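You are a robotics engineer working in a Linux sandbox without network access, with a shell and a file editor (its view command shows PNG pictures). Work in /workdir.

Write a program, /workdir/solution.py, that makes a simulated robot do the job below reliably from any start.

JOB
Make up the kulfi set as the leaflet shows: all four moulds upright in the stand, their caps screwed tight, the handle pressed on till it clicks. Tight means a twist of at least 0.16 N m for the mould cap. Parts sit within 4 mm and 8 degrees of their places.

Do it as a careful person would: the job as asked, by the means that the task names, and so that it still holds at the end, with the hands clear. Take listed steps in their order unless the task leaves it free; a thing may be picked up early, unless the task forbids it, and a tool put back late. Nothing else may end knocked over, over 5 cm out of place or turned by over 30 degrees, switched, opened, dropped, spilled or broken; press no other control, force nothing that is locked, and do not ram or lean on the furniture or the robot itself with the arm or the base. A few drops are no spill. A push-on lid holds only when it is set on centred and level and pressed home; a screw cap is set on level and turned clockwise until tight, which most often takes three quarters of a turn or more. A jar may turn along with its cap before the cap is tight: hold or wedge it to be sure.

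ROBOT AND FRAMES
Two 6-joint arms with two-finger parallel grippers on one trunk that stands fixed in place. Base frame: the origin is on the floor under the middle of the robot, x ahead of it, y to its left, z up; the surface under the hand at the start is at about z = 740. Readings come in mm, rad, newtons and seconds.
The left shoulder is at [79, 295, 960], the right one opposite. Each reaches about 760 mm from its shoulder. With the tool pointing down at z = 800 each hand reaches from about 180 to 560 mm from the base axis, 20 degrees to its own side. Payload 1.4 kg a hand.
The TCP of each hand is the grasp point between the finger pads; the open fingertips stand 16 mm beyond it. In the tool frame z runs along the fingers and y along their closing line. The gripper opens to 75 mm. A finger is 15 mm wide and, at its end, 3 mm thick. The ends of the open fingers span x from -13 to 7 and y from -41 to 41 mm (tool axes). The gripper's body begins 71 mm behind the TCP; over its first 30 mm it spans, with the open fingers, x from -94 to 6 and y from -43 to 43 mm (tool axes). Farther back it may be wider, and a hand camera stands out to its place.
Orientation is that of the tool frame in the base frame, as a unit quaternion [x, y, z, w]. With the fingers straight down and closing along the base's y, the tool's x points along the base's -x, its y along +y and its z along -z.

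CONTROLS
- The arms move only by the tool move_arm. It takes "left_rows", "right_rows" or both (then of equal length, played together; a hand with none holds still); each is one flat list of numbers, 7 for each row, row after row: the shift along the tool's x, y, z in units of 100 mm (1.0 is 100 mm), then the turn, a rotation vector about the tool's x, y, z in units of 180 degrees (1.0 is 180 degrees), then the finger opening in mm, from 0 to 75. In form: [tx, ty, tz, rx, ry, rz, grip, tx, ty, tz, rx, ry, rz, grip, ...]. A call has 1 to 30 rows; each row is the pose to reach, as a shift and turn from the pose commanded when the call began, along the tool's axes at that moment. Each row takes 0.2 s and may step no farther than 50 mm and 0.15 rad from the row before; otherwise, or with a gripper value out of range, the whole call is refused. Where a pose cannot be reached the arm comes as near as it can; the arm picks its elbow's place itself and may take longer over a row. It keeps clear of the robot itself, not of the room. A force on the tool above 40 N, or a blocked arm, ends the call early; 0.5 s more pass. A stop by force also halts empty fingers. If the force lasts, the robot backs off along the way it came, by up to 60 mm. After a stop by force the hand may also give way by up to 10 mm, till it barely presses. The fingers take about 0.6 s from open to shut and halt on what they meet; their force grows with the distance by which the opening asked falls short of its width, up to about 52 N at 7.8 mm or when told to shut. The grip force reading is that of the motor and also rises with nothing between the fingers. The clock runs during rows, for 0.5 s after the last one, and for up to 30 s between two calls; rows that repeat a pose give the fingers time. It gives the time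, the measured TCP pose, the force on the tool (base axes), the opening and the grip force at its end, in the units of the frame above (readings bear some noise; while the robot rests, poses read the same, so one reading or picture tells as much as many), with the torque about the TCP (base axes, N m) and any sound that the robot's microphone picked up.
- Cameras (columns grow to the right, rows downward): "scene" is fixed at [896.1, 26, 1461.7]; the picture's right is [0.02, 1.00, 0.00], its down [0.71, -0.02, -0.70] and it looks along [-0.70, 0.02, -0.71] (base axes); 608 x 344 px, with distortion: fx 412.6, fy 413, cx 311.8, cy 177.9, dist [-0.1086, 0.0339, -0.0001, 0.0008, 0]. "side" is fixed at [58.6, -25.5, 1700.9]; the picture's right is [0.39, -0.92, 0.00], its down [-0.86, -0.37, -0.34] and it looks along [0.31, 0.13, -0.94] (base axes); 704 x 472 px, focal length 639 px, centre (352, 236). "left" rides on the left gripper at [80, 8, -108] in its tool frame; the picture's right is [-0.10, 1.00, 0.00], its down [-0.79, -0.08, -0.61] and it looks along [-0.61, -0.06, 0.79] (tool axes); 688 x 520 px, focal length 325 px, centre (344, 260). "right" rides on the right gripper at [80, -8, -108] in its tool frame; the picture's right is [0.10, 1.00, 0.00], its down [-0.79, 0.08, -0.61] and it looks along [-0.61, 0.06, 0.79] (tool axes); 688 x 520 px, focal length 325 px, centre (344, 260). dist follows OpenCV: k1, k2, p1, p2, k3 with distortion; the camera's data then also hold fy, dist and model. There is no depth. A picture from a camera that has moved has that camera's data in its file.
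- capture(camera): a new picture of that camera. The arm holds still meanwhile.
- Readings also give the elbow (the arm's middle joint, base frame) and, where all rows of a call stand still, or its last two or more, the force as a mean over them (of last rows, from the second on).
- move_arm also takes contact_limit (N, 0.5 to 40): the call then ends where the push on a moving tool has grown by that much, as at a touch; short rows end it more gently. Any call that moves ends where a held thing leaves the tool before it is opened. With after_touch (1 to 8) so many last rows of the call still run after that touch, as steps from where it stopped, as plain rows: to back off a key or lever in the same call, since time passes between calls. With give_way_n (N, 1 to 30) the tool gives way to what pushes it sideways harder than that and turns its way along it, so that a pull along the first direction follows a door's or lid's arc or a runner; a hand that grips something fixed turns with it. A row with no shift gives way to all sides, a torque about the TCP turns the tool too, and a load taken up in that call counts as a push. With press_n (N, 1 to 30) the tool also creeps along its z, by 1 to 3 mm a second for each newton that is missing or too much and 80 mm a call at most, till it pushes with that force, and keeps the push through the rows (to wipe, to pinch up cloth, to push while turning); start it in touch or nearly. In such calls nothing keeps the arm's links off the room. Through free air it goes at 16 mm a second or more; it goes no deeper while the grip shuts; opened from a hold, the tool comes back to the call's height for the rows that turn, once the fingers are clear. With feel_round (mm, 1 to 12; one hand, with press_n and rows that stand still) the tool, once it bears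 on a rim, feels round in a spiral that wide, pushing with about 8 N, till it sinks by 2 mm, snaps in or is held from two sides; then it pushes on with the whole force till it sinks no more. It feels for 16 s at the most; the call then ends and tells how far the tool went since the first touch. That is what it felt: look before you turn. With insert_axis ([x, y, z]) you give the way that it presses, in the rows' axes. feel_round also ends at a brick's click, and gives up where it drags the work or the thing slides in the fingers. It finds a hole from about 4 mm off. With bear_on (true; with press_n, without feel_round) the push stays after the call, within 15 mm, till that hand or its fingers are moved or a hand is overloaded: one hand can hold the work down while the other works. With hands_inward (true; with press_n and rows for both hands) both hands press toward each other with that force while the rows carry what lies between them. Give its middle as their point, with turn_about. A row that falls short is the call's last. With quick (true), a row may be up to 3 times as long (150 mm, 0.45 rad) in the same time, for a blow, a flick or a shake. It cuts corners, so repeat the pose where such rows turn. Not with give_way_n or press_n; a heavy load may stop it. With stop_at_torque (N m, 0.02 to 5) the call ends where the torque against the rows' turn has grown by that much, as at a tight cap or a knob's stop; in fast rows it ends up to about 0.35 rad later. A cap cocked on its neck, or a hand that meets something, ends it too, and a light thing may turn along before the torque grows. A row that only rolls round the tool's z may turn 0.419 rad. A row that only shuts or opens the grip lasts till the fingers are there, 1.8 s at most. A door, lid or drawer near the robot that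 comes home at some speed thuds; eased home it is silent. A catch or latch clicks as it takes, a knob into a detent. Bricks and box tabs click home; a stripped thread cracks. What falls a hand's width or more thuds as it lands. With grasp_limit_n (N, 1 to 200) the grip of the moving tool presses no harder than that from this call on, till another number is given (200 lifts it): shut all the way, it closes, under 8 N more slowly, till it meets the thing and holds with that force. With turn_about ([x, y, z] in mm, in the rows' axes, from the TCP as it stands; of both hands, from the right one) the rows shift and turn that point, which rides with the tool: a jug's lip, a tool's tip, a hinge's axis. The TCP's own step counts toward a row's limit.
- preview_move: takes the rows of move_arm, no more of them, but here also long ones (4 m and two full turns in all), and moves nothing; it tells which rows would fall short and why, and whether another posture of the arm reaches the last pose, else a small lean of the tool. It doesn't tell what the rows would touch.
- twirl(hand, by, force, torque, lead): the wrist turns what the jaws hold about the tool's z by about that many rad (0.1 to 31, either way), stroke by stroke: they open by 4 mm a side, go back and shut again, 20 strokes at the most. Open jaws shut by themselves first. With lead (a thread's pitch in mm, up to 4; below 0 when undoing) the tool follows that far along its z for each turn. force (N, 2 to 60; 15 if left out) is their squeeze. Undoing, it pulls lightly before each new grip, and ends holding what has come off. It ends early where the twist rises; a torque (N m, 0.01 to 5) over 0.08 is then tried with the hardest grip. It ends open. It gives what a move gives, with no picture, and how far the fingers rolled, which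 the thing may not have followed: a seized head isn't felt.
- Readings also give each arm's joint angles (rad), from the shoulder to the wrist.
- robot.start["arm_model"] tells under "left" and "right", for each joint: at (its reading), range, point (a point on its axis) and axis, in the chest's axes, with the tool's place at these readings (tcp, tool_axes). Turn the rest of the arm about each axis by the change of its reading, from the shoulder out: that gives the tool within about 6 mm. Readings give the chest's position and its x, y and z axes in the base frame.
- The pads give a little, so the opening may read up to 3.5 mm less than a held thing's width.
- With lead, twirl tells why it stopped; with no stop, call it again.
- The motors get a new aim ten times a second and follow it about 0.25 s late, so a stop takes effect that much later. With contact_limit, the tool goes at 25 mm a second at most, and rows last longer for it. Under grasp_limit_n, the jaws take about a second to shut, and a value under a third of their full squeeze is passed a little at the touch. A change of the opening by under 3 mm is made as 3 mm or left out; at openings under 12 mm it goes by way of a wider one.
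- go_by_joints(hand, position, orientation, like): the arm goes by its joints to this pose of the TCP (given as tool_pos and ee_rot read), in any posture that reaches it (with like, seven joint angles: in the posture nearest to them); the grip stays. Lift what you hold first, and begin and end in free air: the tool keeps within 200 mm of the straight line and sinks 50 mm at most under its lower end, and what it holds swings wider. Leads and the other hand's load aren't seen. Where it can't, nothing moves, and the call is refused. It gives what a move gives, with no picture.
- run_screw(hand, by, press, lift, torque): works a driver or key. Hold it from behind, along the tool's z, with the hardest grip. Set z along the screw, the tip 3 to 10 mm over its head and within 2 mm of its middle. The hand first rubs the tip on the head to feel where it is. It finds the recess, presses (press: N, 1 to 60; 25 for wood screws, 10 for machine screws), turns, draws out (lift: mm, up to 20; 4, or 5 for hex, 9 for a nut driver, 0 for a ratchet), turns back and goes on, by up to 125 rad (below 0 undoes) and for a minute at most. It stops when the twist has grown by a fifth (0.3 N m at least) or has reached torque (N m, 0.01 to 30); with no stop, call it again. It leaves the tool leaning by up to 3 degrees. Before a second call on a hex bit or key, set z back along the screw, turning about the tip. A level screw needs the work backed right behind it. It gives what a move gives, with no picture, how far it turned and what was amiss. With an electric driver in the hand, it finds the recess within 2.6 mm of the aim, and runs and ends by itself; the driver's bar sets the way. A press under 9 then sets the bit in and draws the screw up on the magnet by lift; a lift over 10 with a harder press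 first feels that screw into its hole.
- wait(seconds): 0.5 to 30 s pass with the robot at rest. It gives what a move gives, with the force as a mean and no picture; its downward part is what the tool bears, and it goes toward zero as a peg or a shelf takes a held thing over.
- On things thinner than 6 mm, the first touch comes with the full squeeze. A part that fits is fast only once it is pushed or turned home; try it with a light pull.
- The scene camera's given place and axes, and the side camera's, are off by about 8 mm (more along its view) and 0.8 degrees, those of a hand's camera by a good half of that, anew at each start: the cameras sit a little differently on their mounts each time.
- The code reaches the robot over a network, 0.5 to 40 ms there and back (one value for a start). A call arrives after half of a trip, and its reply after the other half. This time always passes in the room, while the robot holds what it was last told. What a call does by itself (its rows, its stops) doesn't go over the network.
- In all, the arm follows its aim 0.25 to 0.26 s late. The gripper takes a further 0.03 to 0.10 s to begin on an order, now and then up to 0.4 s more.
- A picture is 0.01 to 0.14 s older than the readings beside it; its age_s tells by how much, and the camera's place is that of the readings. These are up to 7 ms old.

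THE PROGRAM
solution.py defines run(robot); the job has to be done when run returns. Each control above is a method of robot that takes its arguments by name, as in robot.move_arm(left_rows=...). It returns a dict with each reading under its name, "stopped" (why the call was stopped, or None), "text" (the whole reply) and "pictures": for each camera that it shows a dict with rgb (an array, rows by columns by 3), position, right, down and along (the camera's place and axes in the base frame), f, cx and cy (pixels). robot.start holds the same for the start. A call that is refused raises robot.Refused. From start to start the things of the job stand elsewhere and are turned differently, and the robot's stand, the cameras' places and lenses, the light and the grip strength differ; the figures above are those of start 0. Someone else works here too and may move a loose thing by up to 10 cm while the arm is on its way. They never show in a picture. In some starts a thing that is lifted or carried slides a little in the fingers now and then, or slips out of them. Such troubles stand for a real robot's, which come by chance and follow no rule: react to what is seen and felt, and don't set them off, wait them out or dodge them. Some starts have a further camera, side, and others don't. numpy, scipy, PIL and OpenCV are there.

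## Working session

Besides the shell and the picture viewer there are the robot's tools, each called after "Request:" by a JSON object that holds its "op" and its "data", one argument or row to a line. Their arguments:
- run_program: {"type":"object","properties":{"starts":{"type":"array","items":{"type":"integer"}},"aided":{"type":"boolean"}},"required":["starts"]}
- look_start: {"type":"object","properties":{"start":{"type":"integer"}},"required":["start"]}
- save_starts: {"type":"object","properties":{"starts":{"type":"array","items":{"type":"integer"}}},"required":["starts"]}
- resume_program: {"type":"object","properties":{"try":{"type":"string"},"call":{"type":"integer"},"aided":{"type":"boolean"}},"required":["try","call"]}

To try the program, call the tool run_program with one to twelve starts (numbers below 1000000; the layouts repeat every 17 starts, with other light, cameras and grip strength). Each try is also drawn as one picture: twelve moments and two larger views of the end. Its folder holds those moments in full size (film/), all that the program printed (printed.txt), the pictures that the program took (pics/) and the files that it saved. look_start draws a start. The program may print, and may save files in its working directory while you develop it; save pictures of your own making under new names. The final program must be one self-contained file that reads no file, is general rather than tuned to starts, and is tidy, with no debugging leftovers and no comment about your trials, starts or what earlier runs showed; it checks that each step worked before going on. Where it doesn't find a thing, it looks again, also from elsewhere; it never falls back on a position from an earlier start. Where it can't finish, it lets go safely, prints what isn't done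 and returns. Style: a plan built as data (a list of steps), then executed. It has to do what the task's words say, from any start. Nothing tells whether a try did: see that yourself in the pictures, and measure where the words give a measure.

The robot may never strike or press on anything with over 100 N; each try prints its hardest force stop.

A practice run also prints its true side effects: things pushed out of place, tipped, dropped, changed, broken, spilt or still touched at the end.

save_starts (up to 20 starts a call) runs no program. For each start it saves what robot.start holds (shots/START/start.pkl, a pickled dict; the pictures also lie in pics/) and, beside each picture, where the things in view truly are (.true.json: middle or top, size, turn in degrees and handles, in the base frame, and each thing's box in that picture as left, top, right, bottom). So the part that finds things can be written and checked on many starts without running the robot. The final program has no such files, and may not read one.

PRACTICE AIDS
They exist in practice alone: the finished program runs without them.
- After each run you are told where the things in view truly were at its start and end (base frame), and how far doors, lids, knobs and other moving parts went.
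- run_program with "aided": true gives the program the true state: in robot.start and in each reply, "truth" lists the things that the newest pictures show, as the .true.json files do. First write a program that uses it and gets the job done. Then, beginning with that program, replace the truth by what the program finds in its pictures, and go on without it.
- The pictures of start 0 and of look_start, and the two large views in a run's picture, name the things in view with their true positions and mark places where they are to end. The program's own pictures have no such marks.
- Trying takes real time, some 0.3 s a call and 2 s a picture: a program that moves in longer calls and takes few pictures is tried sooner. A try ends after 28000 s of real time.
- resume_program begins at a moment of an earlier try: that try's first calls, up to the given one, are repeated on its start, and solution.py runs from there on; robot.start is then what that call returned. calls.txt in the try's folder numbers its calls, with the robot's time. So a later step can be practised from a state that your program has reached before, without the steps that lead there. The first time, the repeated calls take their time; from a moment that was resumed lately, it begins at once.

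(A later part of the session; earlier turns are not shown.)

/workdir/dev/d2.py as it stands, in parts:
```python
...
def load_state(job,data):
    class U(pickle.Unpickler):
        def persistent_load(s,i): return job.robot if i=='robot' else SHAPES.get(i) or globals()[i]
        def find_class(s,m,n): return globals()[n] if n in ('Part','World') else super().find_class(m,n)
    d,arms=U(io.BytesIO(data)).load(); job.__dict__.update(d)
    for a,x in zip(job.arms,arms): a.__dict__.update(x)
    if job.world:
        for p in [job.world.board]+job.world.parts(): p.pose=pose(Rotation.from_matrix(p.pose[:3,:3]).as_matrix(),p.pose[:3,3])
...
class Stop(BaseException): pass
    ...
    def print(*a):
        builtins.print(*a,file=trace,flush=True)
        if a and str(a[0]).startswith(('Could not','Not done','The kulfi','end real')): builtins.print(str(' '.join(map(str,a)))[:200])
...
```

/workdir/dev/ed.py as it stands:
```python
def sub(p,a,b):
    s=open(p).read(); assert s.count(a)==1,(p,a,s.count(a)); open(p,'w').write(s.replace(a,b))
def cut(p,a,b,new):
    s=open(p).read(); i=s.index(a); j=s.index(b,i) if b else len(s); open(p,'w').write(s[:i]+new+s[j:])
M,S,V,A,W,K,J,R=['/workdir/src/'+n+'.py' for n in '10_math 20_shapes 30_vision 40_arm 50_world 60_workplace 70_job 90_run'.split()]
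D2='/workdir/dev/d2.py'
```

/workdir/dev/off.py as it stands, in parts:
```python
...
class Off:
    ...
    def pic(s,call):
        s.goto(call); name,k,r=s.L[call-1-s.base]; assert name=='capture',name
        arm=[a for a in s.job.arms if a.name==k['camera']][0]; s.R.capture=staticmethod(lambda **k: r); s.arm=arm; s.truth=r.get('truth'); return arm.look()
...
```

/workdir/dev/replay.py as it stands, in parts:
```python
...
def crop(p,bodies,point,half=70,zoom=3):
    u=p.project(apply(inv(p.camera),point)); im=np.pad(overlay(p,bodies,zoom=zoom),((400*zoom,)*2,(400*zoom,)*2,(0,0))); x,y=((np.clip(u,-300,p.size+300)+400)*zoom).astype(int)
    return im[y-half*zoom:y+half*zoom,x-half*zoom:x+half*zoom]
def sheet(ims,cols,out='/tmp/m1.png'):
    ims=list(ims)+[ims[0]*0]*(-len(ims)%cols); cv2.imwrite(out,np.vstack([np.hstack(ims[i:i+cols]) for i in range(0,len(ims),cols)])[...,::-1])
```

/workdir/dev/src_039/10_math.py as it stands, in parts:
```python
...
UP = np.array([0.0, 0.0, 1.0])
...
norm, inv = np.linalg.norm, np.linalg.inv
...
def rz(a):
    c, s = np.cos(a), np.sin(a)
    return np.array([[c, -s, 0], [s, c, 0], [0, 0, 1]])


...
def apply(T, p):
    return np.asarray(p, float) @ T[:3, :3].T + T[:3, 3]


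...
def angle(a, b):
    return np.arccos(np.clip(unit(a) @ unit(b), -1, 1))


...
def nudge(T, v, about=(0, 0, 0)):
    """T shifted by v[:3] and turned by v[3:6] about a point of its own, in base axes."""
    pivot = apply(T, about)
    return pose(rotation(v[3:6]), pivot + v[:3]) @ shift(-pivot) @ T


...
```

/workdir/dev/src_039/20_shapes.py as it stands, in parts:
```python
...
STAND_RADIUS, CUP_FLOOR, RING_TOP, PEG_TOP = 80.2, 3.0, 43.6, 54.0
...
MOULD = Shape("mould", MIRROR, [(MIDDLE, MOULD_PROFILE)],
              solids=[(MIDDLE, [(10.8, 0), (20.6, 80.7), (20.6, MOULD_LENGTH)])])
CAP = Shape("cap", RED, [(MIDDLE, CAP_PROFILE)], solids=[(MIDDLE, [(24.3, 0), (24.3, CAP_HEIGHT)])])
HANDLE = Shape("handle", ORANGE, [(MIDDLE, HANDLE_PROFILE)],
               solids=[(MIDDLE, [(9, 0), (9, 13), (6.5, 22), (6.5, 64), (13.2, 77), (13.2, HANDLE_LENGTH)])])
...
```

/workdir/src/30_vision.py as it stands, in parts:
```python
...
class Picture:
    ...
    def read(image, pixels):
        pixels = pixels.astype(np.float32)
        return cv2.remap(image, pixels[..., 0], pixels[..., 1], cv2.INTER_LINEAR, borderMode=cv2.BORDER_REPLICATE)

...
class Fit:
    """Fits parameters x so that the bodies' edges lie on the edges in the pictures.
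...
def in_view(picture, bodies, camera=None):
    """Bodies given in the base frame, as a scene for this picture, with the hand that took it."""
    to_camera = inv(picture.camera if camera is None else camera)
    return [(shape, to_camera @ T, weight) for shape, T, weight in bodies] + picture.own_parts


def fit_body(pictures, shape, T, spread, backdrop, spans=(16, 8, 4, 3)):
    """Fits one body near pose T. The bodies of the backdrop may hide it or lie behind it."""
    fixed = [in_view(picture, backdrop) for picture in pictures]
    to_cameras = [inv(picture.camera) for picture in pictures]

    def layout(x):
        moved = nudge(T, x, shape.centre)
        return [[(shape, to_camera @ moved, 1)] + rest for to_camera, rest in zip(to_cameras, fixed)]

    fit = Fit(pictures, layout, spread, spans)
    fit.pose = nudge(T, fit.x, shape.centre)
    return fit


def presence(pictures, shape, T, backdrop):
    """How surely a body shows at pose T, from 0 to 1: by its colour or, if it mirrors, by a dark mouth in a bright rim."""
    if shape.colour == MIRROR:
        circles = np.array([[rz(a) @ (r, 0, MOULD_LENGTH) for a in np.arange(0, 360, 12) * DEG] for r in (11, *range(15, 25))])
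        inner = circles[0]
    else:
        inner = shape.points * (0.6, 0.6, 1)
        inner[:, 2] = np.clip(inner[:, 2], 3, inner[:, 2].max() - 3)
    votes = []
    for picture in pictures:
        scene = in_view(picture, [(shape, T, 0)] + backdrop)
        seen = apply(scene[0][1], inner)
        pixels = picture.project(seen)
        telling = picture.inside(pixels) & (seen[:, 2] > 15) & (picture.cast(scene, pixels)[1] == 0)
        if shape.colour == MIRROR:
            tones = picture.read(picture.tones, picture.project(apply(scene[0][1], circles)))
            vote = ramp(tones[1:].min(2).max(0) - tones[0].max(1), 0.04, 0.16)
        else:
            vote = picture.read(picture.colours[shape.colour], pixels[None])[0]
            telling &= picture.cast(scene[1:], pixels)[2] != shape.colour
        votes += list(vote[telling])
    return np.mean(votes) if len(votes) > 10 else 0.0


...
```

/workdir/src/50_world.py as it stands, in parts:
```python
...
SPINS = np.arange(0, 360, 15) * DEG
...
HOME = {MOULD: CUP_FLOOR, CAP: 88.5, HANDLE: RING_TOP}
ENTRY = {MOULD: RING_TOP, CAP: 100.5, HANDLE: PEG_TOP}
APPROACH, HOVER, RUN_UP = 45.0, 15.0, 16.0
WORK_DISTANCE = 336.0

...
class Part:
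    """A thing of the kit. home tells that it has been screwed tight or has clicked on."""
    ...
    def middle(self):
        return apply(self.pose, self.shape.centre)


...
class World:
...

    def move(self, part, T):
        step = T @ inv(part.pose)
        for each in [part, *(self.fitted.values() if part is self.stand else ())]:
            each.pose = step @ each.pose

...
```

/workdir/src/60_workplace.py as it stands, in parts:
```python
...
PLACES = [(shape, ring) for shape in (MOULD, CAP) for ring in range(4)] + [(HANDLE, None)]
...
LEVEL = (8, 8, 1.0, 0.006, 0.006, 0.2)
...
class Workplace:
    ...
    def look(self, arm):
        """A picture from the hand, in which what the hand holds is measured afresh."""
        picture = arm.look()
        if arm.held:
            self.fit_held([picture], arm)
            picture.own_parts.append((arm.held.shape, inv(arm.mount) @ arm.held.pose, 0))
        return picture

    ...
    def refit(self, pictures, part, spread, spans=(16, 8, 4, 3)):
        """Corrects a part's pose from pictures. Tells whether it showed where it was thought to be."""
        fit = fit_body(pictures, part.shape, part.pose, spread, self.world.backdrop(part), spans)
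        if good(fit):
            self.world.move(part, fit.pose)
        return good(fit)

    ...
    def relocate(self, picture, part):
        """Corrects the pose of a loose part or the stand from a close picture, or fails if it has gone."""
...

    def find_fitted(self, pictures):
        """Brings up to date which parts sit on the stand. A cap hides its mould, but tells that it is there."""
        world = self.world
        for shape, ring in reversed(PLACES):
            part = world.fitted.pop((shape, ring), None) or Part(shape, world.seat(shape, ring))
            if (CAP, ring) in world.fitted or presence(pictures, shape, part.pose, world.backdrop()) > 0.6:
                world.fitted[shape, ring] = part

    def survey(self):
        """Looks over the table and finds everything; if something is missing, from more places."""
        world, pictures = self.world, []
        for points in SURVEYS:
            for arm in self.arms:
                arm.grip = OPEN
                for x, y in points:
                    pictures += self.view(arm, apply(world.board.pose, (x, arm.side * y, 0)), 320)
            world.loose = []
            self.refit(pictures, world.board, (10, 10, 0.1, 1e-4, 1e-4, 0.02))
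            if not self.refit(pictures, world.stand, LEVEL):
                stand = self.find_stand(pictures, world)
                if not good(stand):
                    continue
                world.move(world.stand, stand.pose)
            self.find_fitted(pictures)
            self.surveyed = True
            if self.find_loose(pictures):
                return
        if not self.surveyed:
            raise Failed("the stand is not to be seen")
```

```bash
cd /workdir && cat dev/surv.py; cat dev/d_common.py; cat dev/smoke.py
```

```text
# offline: all logged surveys through the present finder.  surv.py RUNGLOB...
exec(open('/workdir/dev/off.py').read())
import glob,os,re
VERBOSE=False
_fl=Workplace.fit_loose; SH={}
def fl(s,pics,shape,T,*w):
    f=_fl(s,pics,shape,T,*w); SH[id(f.pose)]=(f,T); return f
Workplace.fit_loose=fl
def surveys(d):
    t=open(d+('/trace.txt' if os.path.exists(d+'/trace.txt') else '/printed.txt')).read()
    st=[(int(m[1]),m[2]) for m in re.finditer(r'^#(\d+) (?:== |FAILED)(.*)',t,re.M)]
    return [(a,b) for (a,n),(b,_) in zip(st,st[1:]) if n.startswith('find the parts')]
def check(run,a,b,o=None,show=False):
    o=o or Off(run,a); load_state(o.job,open(f'/workdir/runs/{run}/state_{a}.pkl','rb').read()); job=o.job; job.surveyed=False
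    calls=[i+1 for i,(n,k,r) in enumerate(o.L) if n=='capture' and a<=i<b]; pics=[o.pic(c) for c in calls]; o.pics=pics
    tr={}
    for c in calls:
        for x in o.L[c-1][2].get('truth') or []: tr[(x['name'],tuple(np.round(np.array(x['centre'])/8)))]=x
    it=iter(pics); job.view=lambda *a: list(itertools.islice(it,1)); t=time.time(); SH.clear()
    try: job.survey()
    except Failed as e: print(run,a,'FAILED',e); return o
    w=job.world; out=[]; shares=[]
    for p in w.loose:
        L=[x for x in tr.values() if x['name']==TRUE_NAME[p.shape.name]]; x=min(L,key=lambda x:norm(p.middle()-x['centre'])); e=p.middle()-x['centre']; dt=angle(p.pose[:3,2],UP)/DEG-x['tilt']; f=SH[id(p.pose)][0]; shares.append(f.share)
        if show or norm(e)>6 or abs(dt)>7 or f.share<.62: out.append(f'      {p.shape.name} {p.middle()} off {e} tilt {x["tilt"]} {dt:+.0f} share {f.share:.2f} found {f.found:.0f}')
    print(run,a,'left pics',len(list(it)),'missing',9-len(w.loose)-len(w.fitted),'fits',len(SH),'least share %.2f'%min(shares,default=1),'stand tilt %.1f'%(angle(w.stand.pose[:3,2],UP)/DEG),'%.0f s'%(time.time()-t),*['\n'+l for l in out],flush=True); return o
if __name__=='__main__':
  for g in sys.argv[1:]:
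    for d in sorted(glob.glob('/workdir/runs/'+g)):
        o=None
        if not os.path.exists(d+'/log.pkl'): continue
        for a,b in surveys(d)[:4 if '57' not in d else 2]: o=check(os.path.basename(d),a,b,o)
# ---- dev only
import pickle, time, traceback
np.set_printoptions(suppress=True, precision=1, linewidth=200)
class Tap:
    """records all calls"""
    def __init__(s, robot): s._r=robot; s.start=robot.start; s.Refused=robot.Refused; s.log=[]; s.truth={}; s.note(robot.start); s.t0=time.time(); s.busy=0
    def note(s, r):
        for n in {o['name'] for o in r.get('truth') or []}: s.truth[n]=[o for o in r['truth'] if o['name']==n]
    def __getattr__(s, name):
        def f(**k):
            t=time.time(); r=getattr(s._r,name)(**k); s.busy+=time.time()-t; s.log.append((name,k,r)); s.note(r)
            if name!='capture':
                ex=[l for l in extra(r) if not l.startswith('stops so far')]
                if ex: print('    >>',len(s.log),*ex)
            return r
        return f
def extra(r):
    return [l for l in r['text'].split('\n') if not l.startswith(('left_','right_','t:','chest','left joints','right joints'))]
def show(a,tag=''):
    T=a.tool(); r=a.reply; h=a.name; e=a.read_pose()[:3,3]-a.command[:3,3]
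    print(f'#{len(a.robot.log)}',tag,h,'t',r['t'],T[:3,3],'z',np.degrees(T[:2,2]),'lag',e,'F',r[h+'_ft_force'],'M',r[h+'_wrist_torque'],'g',r[h+'_grip_width'],r[h+'_grasp_force'])
TRUE_NAME={'stand':'kulfi stand','mould':'kulfi mould','cap':'mould cap','handle':'stand handle','kit board':'green kit board'}
def versus(robot,shape,T):
    c=apply(T,shape.centre); L=robot.truth.get(TRUE_NAME[shape.name]); txt=f'{shape.name} {c} tilt {np.degrees(angle(T[:3,2],UP)):.1f} dir {np.degrees(np.arctan2(T[1,2],T[0,2])):.0f}'
    if not L: return txt
    o=min(L,key=lambda o:norm(np.array(o['centre'])-c)); return txt+f" | true {o['centre']} tilt {o['tilt']} off {c-o['centre']}"
def P(x,y,z,yaw=0,pitch=0,roll=0): return pose(rz(yaw*DEG)@ry(-pitch*DEG)@DOWN@rz(roll*DEG),[x,y,z])
# runs solution.py against a logged run's replies (in order) as far as they fit.  smoke.py RUN
import sys,os,pickle,runpy,cv2,tempfile
run=sys.argv[1]; L=pickle.load(open(f'/workdir/runs/{run}/log.pkl','rb')); most=int(sys.argv[2]) if len(sys.argv)>2 else 70
class End(BaseException): pass
class R:
    class Refused(Exception): pass
    start=pickle.load(open(f"/workdir/shots/{int(run.split('start')[1])%17}/start.pkl",'rb')); i=0
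    def __getattr__(s,name):
        def f(**k):
            if s.i>=min(most,len(L)) or L[s.i][0]!=name or set(k)!=set(L[s.i][1]): raise End(s.i)
            r=L[s.i][2]; s.i+=1
            for p in r.get('pictures',{}).values(): p['rgb']=cv2.imdecode(p['rgb'],1)[...,::-1].copy()
            return r
        return f
os.chdir(tempfile.mkdtemp())
try: runpy.run_path('/workdir/solution.py')['run'](R())
except End as e: print('replayed',e,'calls')
```

```bash
cd /workdir && python3 - <<'E'
exec(open('dev/ed.py').read())
cut(V,'def fit_body(','def presence(','''def fit_body(pictures, shape, T, spread, backdrop, spans=(16, 8, 4, 3), pivot=None):
    """Fits one body near pose T. The bodies of the backdrop may hide it or lie behind it."""
    fixed = [in_view(picture, backdrop) for picture in pictures]
    to_cameras = [inv(picture.camera) for picture in pictures]
    moved = lambda x: nudge(T, x, pivot or shape.centre)
    fit = Fit(pictures, lambda x: [[(shape, to_camera @ moved(x), 1)] + rest for to_camera, rest in zip(to_cameras, fixed)],
              spread, spans)
    fit.pose = moved(fit.x)
    return fit


''')
sub(W,'''    def move(self, part, T):''','''    def in_ring(self, ring):
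        """The mould in a ring and the cap on it, as far as they are there."""
        return [self.fitted[shape, ring] for shape in (MOULD, CAP) if (shape, ring) in self.fitted]

    def lean(self, ring):
        """How far to the side of its place the mouth of a mould is."""
        top = self.in_ring(ring)[-1]
        return (apply(top.pose, (0, 0, ENTRY[CAP] - HOME[top.shape])) - self.seat(CAP, ring)[:3, 3]) * (1, 1, 0)

    def askew(self):
        return [ring for ring in range(4) if self.in_ring(ring) and norm(self.lean(ring)) > MOST_LEAN]

    def move(self, part, T):''')
sub(W,"WORK_DISTANCE = 336.0","WORK_DISTANCE, MOST_LEAN = 336.0, 5.0")
cut(K,'    def find_fitted(','    def survey(','''    def fit_lean(self, pictures, shape, ring):
        """The pose of a mould in a ring, or of its cap. It has some play, and leans far if it has hopped out of its cup."""
        world, pivot = self.world, (0, 0, RING_TOP - HOME[shape])
        backdrop, seat = world.backdrop(*world.in_ring(ring)), world.seat(shape, ring)
        starts = [seat] + [nudge(seat, np.r_[4 * UP, tilt * rz(turn)[:, 0]], pivot) for tilt in (0.13, 0.32) for turn in SPINS[::2]]
        start = max(starts, key=lambda T: presence(pictures, shape, T, backdrop) - 0.5 * angle(T[:3, 2], UP))
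        return fit_body(pictures, shape, start, (0.7, 0.7, 2, 0.06, 0.06, 1e-3), backdrop, (12, 8, 4, 3), pivot).pose

    def find_fitted(self, pictures):
        """Brings up to date which parts sit on the stand. A cap hides its mould, but tells that it is there."""
        world = self.world
        for shape, ring in reversed(PLACES):
            part = world.fitted.pop((shape, ring), None) or Part(shape, None)
            capped = (CAP, ring) in world.fitted
            part.pose = world.seat(shape, ring) if capped or shape is HANDLE else self.fit_lean(pictures, shape, ring)
            if capped or presence(pictures, shape, part.pose, world.backdrop()) > 0.6:
                world.fitted[shape, ring] = part

''')
E
cat > dev/lean.py <<'E'
# lean measured in logged surveys / inspections / set_cap pictures
exec(open('/workdir/dev/off.py').read())
import re
VERBOSE=False
for g in sys.argv[1:]:
  for d in sorted(glob.glob('/workdir/runs/'+g)):
    if not os.path.exists(d+'/trace.txt') or not os.path.exists(d+'/log.pkl'): continue
    run=os.path.basename(d); t=open(d+'/trace.txt').read(); o=None
    st=[(int(m[1]),m[2]) for m in re.finditer(r'^#(\d+) (?:== |FAILED)(.*)',t,re.M)]+[(10**6,'')]
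    hooks=[int(x) for x in re.findall(r'#(\d+) hooked',t)]
    for (a,n),(b,_) in zip(st,st[1:]):
        if not n.startswith(('find the','check','set cap')): continue
        o=o or Off(run,a); load_state(o.job,open(f'{d}/state_{a}.pkl','rb').read()); job=o.job; w=job.world
        calls=[i+1 for i,(m,k,r) in enumerate(o.L) if m=='capture' and a<=i<b]; t0=time.time()
        if n.startswith('set cap'):
            ring=int(n[8])-1; h=[x for x in hooks if a<x<b][:1]
            if not h: continue
            c=max(c for c in calls if c<h[0]); ss=[int(os.path.basename(f)[6:-4]) for f in glob.glob(d+'/state_*')]
            load_state(job,open(f'{d}/state_{min(s for s in ss if s>c)}.pkl','rb').read()); w=job.world; old=w.lean(ring)
            o.pic(c); p=job.look(o.arm); job.relocate(p,w.stand); w.fitted[MOULD,ring].pose=job.fit_lean([p],MOULD,ring)
            x=min((x for x in o.truth if x['name']=='kulfi mould'),key=lambda x:norm(w.fitted[MOULD,ring].middle()-x['centre']))
            print('CAP',run,c,'lean %.1f'%norm(w.lean(ring)),'old %.1f'%norm(old),'diff %.1f'%norm(old-w.lean(ring)),'dz %.1f'%(w.fitted[MOULD,ring].pose-w.seat(MOULD,ring))[2,3],'true',x['tilt'],flush=True)
        else:
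            pics=[o.pic(c) for c in calls]; was=set(w.fitted)
            if not job.refit(pics,w.stand,LEVEL): continue
            job.find_fitted(pics)
            print('SURV',run,a,len(was),'changed',[(k[0].name,k[1]) for k in was^set(w.fitted)],'lean',np.array([norm(w.lean(r)) for r in range(4) if w.in_ring(r)]),'dz',np.array([(w.in_ring(r)[-1].pose-w.seat(w.in_ring(r)[-1].shape,r))[2,3] for r in range(4) if w.in_ring(r)]),'%.0fs'%(time.time()-t0),flush=True)
E
(timeout 570 python3 dev/lean.py '040*' > /tmp/t1.txt 2>&1 & timeout 570 python3 dev/lean.py '038*' '036*' > /tmp/t2.txt 2>&1; wait); cat /tmp/t1.txt /tmp/t2.txt | grep -v "^CAP" | grep -v "changed \[\] lean \[\]"; cat /tmp/t1.txt /tmp/t2.txt | grep "^CAP" | sort -k5,5n | tail -14;  cat /tmp/t1.txt /tmp/t2.txt | grep "^CAP" | awk '{s+=$5;o+=$7;d+=$9;z+=$11;n++} END{print n,s/n,o/n,d/n,z/n}'
```

```text
SURV 040_start69 694 9 changed [] lean [1.  0.7 0.8 0.5] dz [-0.3 -0.3  0.1 -0.4] 1s
SURV 040_start70 673 9 changed [] lean [1.1 0.5 0.4 1.7] dz [-0.1  0.   0.  -0.1] 1s
SURV 040_start74 678 9 changed [] lean [0.6 0.1 1.  1.2] dz [ 1.   0.  -0.1  0.1] 1s
SURV 040_start75 202 3 changed [] lean [1.2 0.9 1.2] dz [0.5 0.3 0.3] 4s
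SURV 040_start75 767 9 changed [] lean [1.2 0.7 1.  1.4] dz [ 0.4 -0.2  0.2  0.6] 1s
SURV 040_start77 711 9 changed [] lean [0.6 0.9 0.6 1.5] dz [ 0.3 -1.1 -0.7 -0.8] 1s
SURV 040_start78 164 2 changed [] lean [0.1 1.9] dz [-0.6 -0.1] 4s
SURV 040_start78 177 2 changed [] lean [0.6 1.9] dz [-0.6  0. ] 4s
SURV 040_start78 191 2 changed [] lean [0.  1.3] dz [-0.5 -0.1] 4s
SURV 040_start78 205 2 changed [] lean [0.  1.9] dz [-0.4  0.1] 4s
SURV 040_start78 219 2 changed [] lean [0.  2.4] dz [-0.3  0.1] 4s
SURV 040_start78 233 2 changed [] lean [0.5 2. ] dz [-0.5 -0. ] 4s
SURV 040_start78 247 2 changed [] lean [0.1 2.1] dz [-0.2 -0.1] 4s
SURV 040_start78 261 2 changed [] lean [0.3 2.2] dz [-0.3  0. ] 4s
SURV 040_start78 275 2 changed [] lean [0.3 1.9] dz [-0.4  0.1] 4s
SURV 040_start78 289 2 changed [] lean [0.5 1.7] dz [-0.4 -0.1] 4s
SURV 040_start79 677 9 changed [] lean [1.2 0.1 0.4 0.4] dz [ 0.2 -0.3 -0.2  0.5] 1s
SURV 040_start80 673 8 changed [] lean [0.7 1.3 0.4 0.4] dz [ 0.3  0.1  0.  -0.4] 3s
SURV 040_start80 737 9 changed [] lean [0.7 0.8 0.3 1.5] dz [0.8 0.3 0.5 0.6] 1s
SURV 040_start82 685 8 changed [] lean [0.4 1.1 0.2 0.4] dz [-0.3  0.  -0.2 -1. ] 3s
SURV 040_start82 759 9 changed [] lean [0.5 1.  0.4 0.5] dz [ 0.1 -0.   0.2  0.3] 1s
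SURV 040_start83 692 9 changed [] lean [0.8 0.3 0.6 0.4] dz [ 0.2 -0.1  0.1  0.2] 1s
SURV 040_start84 302 6 changed [] lean [ 0.9  1.1 21.5  1.3] dz [4.3 4.5 8.4 0.4] 3s
SURV 040_start84 334 5 changed [('mould', 2)] lean [ 0.9  1.3 21.4  1.4] dz [4.4 4.5 7.4 0.4] 3s
SURV 040_start84 348 5 changed [('mould', 2)] lean [ 1.   1.4 21.4  0.9] dz [4.3 4.4 7.7 0.3] 3s
SURV 040_start84 884 9 changed [] lean [0.8 0.2 0.4 1.2] dz [-0.2 -0.   0.  -0.4] 1s
SURV 038_start41 740 9 changed [] lean [0.6 0.4 1.2 0.7] dz [ 0.5 -0.2  0.   0.6] 1s
SURV 038_start43 709 9 changed [] lean [0.9 0.7 0.2 1.4] dz [ 0.1 -0.4  0.  -0. ] 1s
SURV 038_start51 165 4 changed [] lean [0.5 1.3 1.4 0.8] dz [-0.3  2.1  1.5  0.5] 4s
SURV 038_start51 686 9 changed [] lean [0.4 0.3 0.2 1.1] dz [-1.  -0.7 -0.3 -1.2] 1s
SURV 038_start52 703 9 changed [] lean [0.7 0.7 0.9 1.3] dz [ 0.1 -0.3  0.4  0.7] 1s
SURV 038_start53 652 8 changed [] lean [0.4 0.6 0.8 0.4] dz [-0.3 -0.2 -0.3 -0.1] 3s
SURV 038_start53 675 8 changed [] lean [0.4 0.5 0.8 0.5] dz [0.1 0.1 0.2 0.2] 3s
SURV 038_start53 729 9 changed [] lean [0.2 0.6 0.7 0.6] dz [ 0.3 -0.1  0.1 -0.1] 1s
SURV 038_start54 706 9 changed [] lean [1.3 1.7 0.3 0.2] dz [-0.5 -0.1 -0.1 -1.4] 1s
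SURV 038_start55 716 9 changed [] lean [0.7 0.6 0.5 0.8] dz [ 0.1 -0.4  0.2  0.2] 1s
SURV 038_start56 169 3 changed [] lean [1.  1.  0.7] dz [1.9 0.8 2.4] 4s
SURV 038_start56 711 9 changed [] lean [0.7 1.2 0.6 1.3] dz [ 0.9 -0.3 -0.1  0.1] 1s
SURV 038_start59 667 9 changed [] lean [1.4 0.8 0.6 0.6] dz [-0.4 -0.1  0.1 -0.1] 1s
SURV 038_start61 155 2 changed [] lean [0.6 1.6] dz [-0.2  0.2] 5s
SURV 038_start61 309 7 changed [] lean [1.  0.7 0.1 1. ] dz [4.3 5.  4.8 0.2] 4s
SURV 038_start61 764 9 changed [] lean [0.8 0.5 0.5 0.3] dz [-0.4  0.1  0.3 -0.6] 1s
SURV 038_start62 168 3 changed [] lean [1.3 1.7 0.5] dz [0.7 0.8 2. ] 5s
SURV 038_start62 208 3 changed [] lean [1.7 1.1 1. ] dz [1.3 1.3 2.1] 4s
SURV 038_start62 235 3 changed [] lean [1.5 1.4 1. ] dz [0.5 0.5 2. ] 4s
SURV 038_start62 253 3 changed [] lean [1.3 1.1 0.5] dz [1.2 0.5 2.1] 4s
SURV 038_start62 276 3 changed [] lean [1.  1.2 1.2] dz [1.4 2.3 2.1] 8s
SURV 038_start62 314 3 changed [] lean [1.6 1.1 0.6] dz [0.6 1.8 2.3] 8s
CAP 040_start74 274 lean 1.4 old 0.6 diff 0.9 dz 0.4 true 0
CAP 038_start54 222 lean 1.5 old 0.4 diff 1.6 dz 0.3 true 0
CAP 040_start74 255 lean 1.5 old 1.4 diff 0.1 dz 0.3 true 0
CAP 040_start82 242 lean 1.5 old 0.7 diff 1.0 dz 0.5 true 0
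CAP 038_start53 275 lean 1.6 old 1.0 diff 0.6 dz 0.5 true 0
CAP 040_start69 291 lean 1.6 old 1.1 diff 0.5 dz 0.4 true 0
CAP 038_start43 234 lean 2.7 old 0.5 diff 2.3 dz 4.6 true 0
CAP 038_start59 202 lean 3.5 old 1.1 diff 2.4 dz 4.5 true 0
CAP 040_start77 239 lean 3.6 old 0.3 diff 3.9 dz 4.9 true 0
CAP 040_start80 237 lean 4.4 old 0.7 diff 3.8 dz 4.6 true 0
CAP 040_start75 316 lean 4.7 old 0.2 diff 4.6 dz 4.3 true 0
CAP 040_start70 236 lean 5.0 old 1.0 diff 4.7 dz 4.4 true 0
CAP 040_start84 212 lean 6.2 old 0.4 diff 5.8 dz 4.1 true 0
CAP 040_start84 268 lean 9.1 old 1.2 diff 9.0 dz 5.3 true 7
81 1.22469 0.5 0.840741 0.806173
```

```bash
cd /workdir && python3 - <<'E'
exec(open('dev/ed.py').read())
sub(K,"presence(pictures, shape, T, backdrop) - 0.5 * angle(T[:3, 2], UP))","presence(pictures, shape, T, backdrop) - 0.8 * angle(T[:3, 2], seat[:3, 2]) ** 0.5)")
E
(timeout 570 python3 dev/lean.py '040*' > /tmp/t1.txt 2>&1 & timeout 570 python3 dev/lean.py '038*' '036*' > /tmp/t2.txt 2>&1; wait); cat /tmp/t1.txt /tmp/t2.txt | grep -v "^CAP" | grep -E "_start84|changed \[\("; cat /tmp/t1.txt /tmp/t2.txt | grep "^CAP" | sort -k5,5n | tail -6;  cat /tmp/t1.txt /tmp/t2.txt | grep "^CAP" | awk '{s+=$5;o+=$7;d+=$9;z+=$11;n++} END{print n,s/n,o/n,d/n,z/n}'
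```

```text
SURV 040_start84 42 0 changed [] lean [] dz [] 3s
SURV 040_start84 302 6 changed [] lean [ 0.9  1.1 21.5  1.3] dz [4.3 4.5 8.4 0.4] 3s
SURV 040_start84 334 5 changed [('mould', 2)] lean [ 0.9  1.3 21.4  1.4] dz [4.4 4.5 7.4 0.4] 3s
SURV 040_start84 348 5 changed [('mould', 2)] lean [ 1.   1.4 21.4  0.9] dz [4.3 4.4 7.7 0.3] 3s
SURV 040_start84 884 9 changed [] lean [0.8 0.2 0.4 1.2] dz [-0.2 -0.   0.  -0.4] 1s
CAP 040_start77 239 lean 4.4 old 0.3 diff 4.6 dz 4.8 true 0
CAP 040_start80 237 lean 4.4 old 0.7 diff 3.8 dz 4.6 true 0
CAP 040_start75 316 lean 4.7 old 0.2 diff 4.6 dz 4.3 true 0
CAP 040_start70 236 lean 5.0 old 1.0 diff 4.7 dz 4.4 true 0
CAP 040_start84 212 lean 7.1 old 0.4 diff 6.8 dz 4.3 true 0
CAP 040_start84 268 lean 8.8 old 1.2 diff 8.5 dz 4.4 true 7
81 1.24938 0.5 0.864198 0.798765
```

```bash
cd /workdir && cat > /tmp/a.py <<'E'
exec(open('/workdir/dev/off.py').read())
VERBOSE=False; ims=[]
for run,c,ring in (('040_start84',212,0),('040_start70',236,0),('040_start75',316,2),('040_start84',268,2)):
    d='runs/'+run; ss=[int(os.path.basename(f)[6:-4]) for f in glob.glob(d+'/state_*')]
    o=Off(run,min(s for s in ss if s>c)); job=o.job; w=job.world; ring=min(r for r in range(4) if (CAP,r) not in w.fitted)
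    o.pic(c); p=job.look(o.arm); job.relocate(p,w.stand); T=job.fit_lean([p],MOULD,ring); bd=w.backdrop(*w.in_ring(ring))
    print(presence([p],MOULD,w.seat(MOULD,ring),bd),presence([p],MOULD,T,bd),[x for x in o.truth if x['name']=='kulfi mould' and norm(w.fitted[MOULD,ring].middle()-x['centre'])<15])
    for X in (w.seat(MOULD,ring),T): ims.append(crop(p,[(MOULD,X,1)]+bd,apply(T,(0,0,90)),60,4))
sheet(ims,4)
E
python3 /tmp/a.py
```

```text
0.0 1.0 [{'name': 'kulfi mould', 'centre': [421.0, 38.0, 804.0], 'size': [42.0, 41.0, 97.0], 'yaw': -122.0, 'tilt': 0, 'foot_top_z': [756.0, 853.0]}]
0.0 0.0 [{'name': 'kulfi mould', 'centre': [349.0, 41.0, 804.0], 'size': [42.0, 41.0, 97.0], 'yaw': -163.0, 'tilt': 0, 'foot_top_z': [756.0, 853.0]}]
0.0 1.0 [{'name': 'kulfi mould', 'centre': [352.0, -35.0, 804.0], 'size': [42.0, 41.0, 97.0], 'yaw': -150.0, 'tilt': 0, 'foot_top_z': [756.0, 853.0]}]
0.5598244 1.0 [{'name': 'kulfi mould', 'centre': [343.0, -37.0, 808.0], 'size': [42.0, 41.0, 97.0], 'yaw': -139.0, 'tilt': 7, 'foot_top_z': [757.0, 860.0]}]
```

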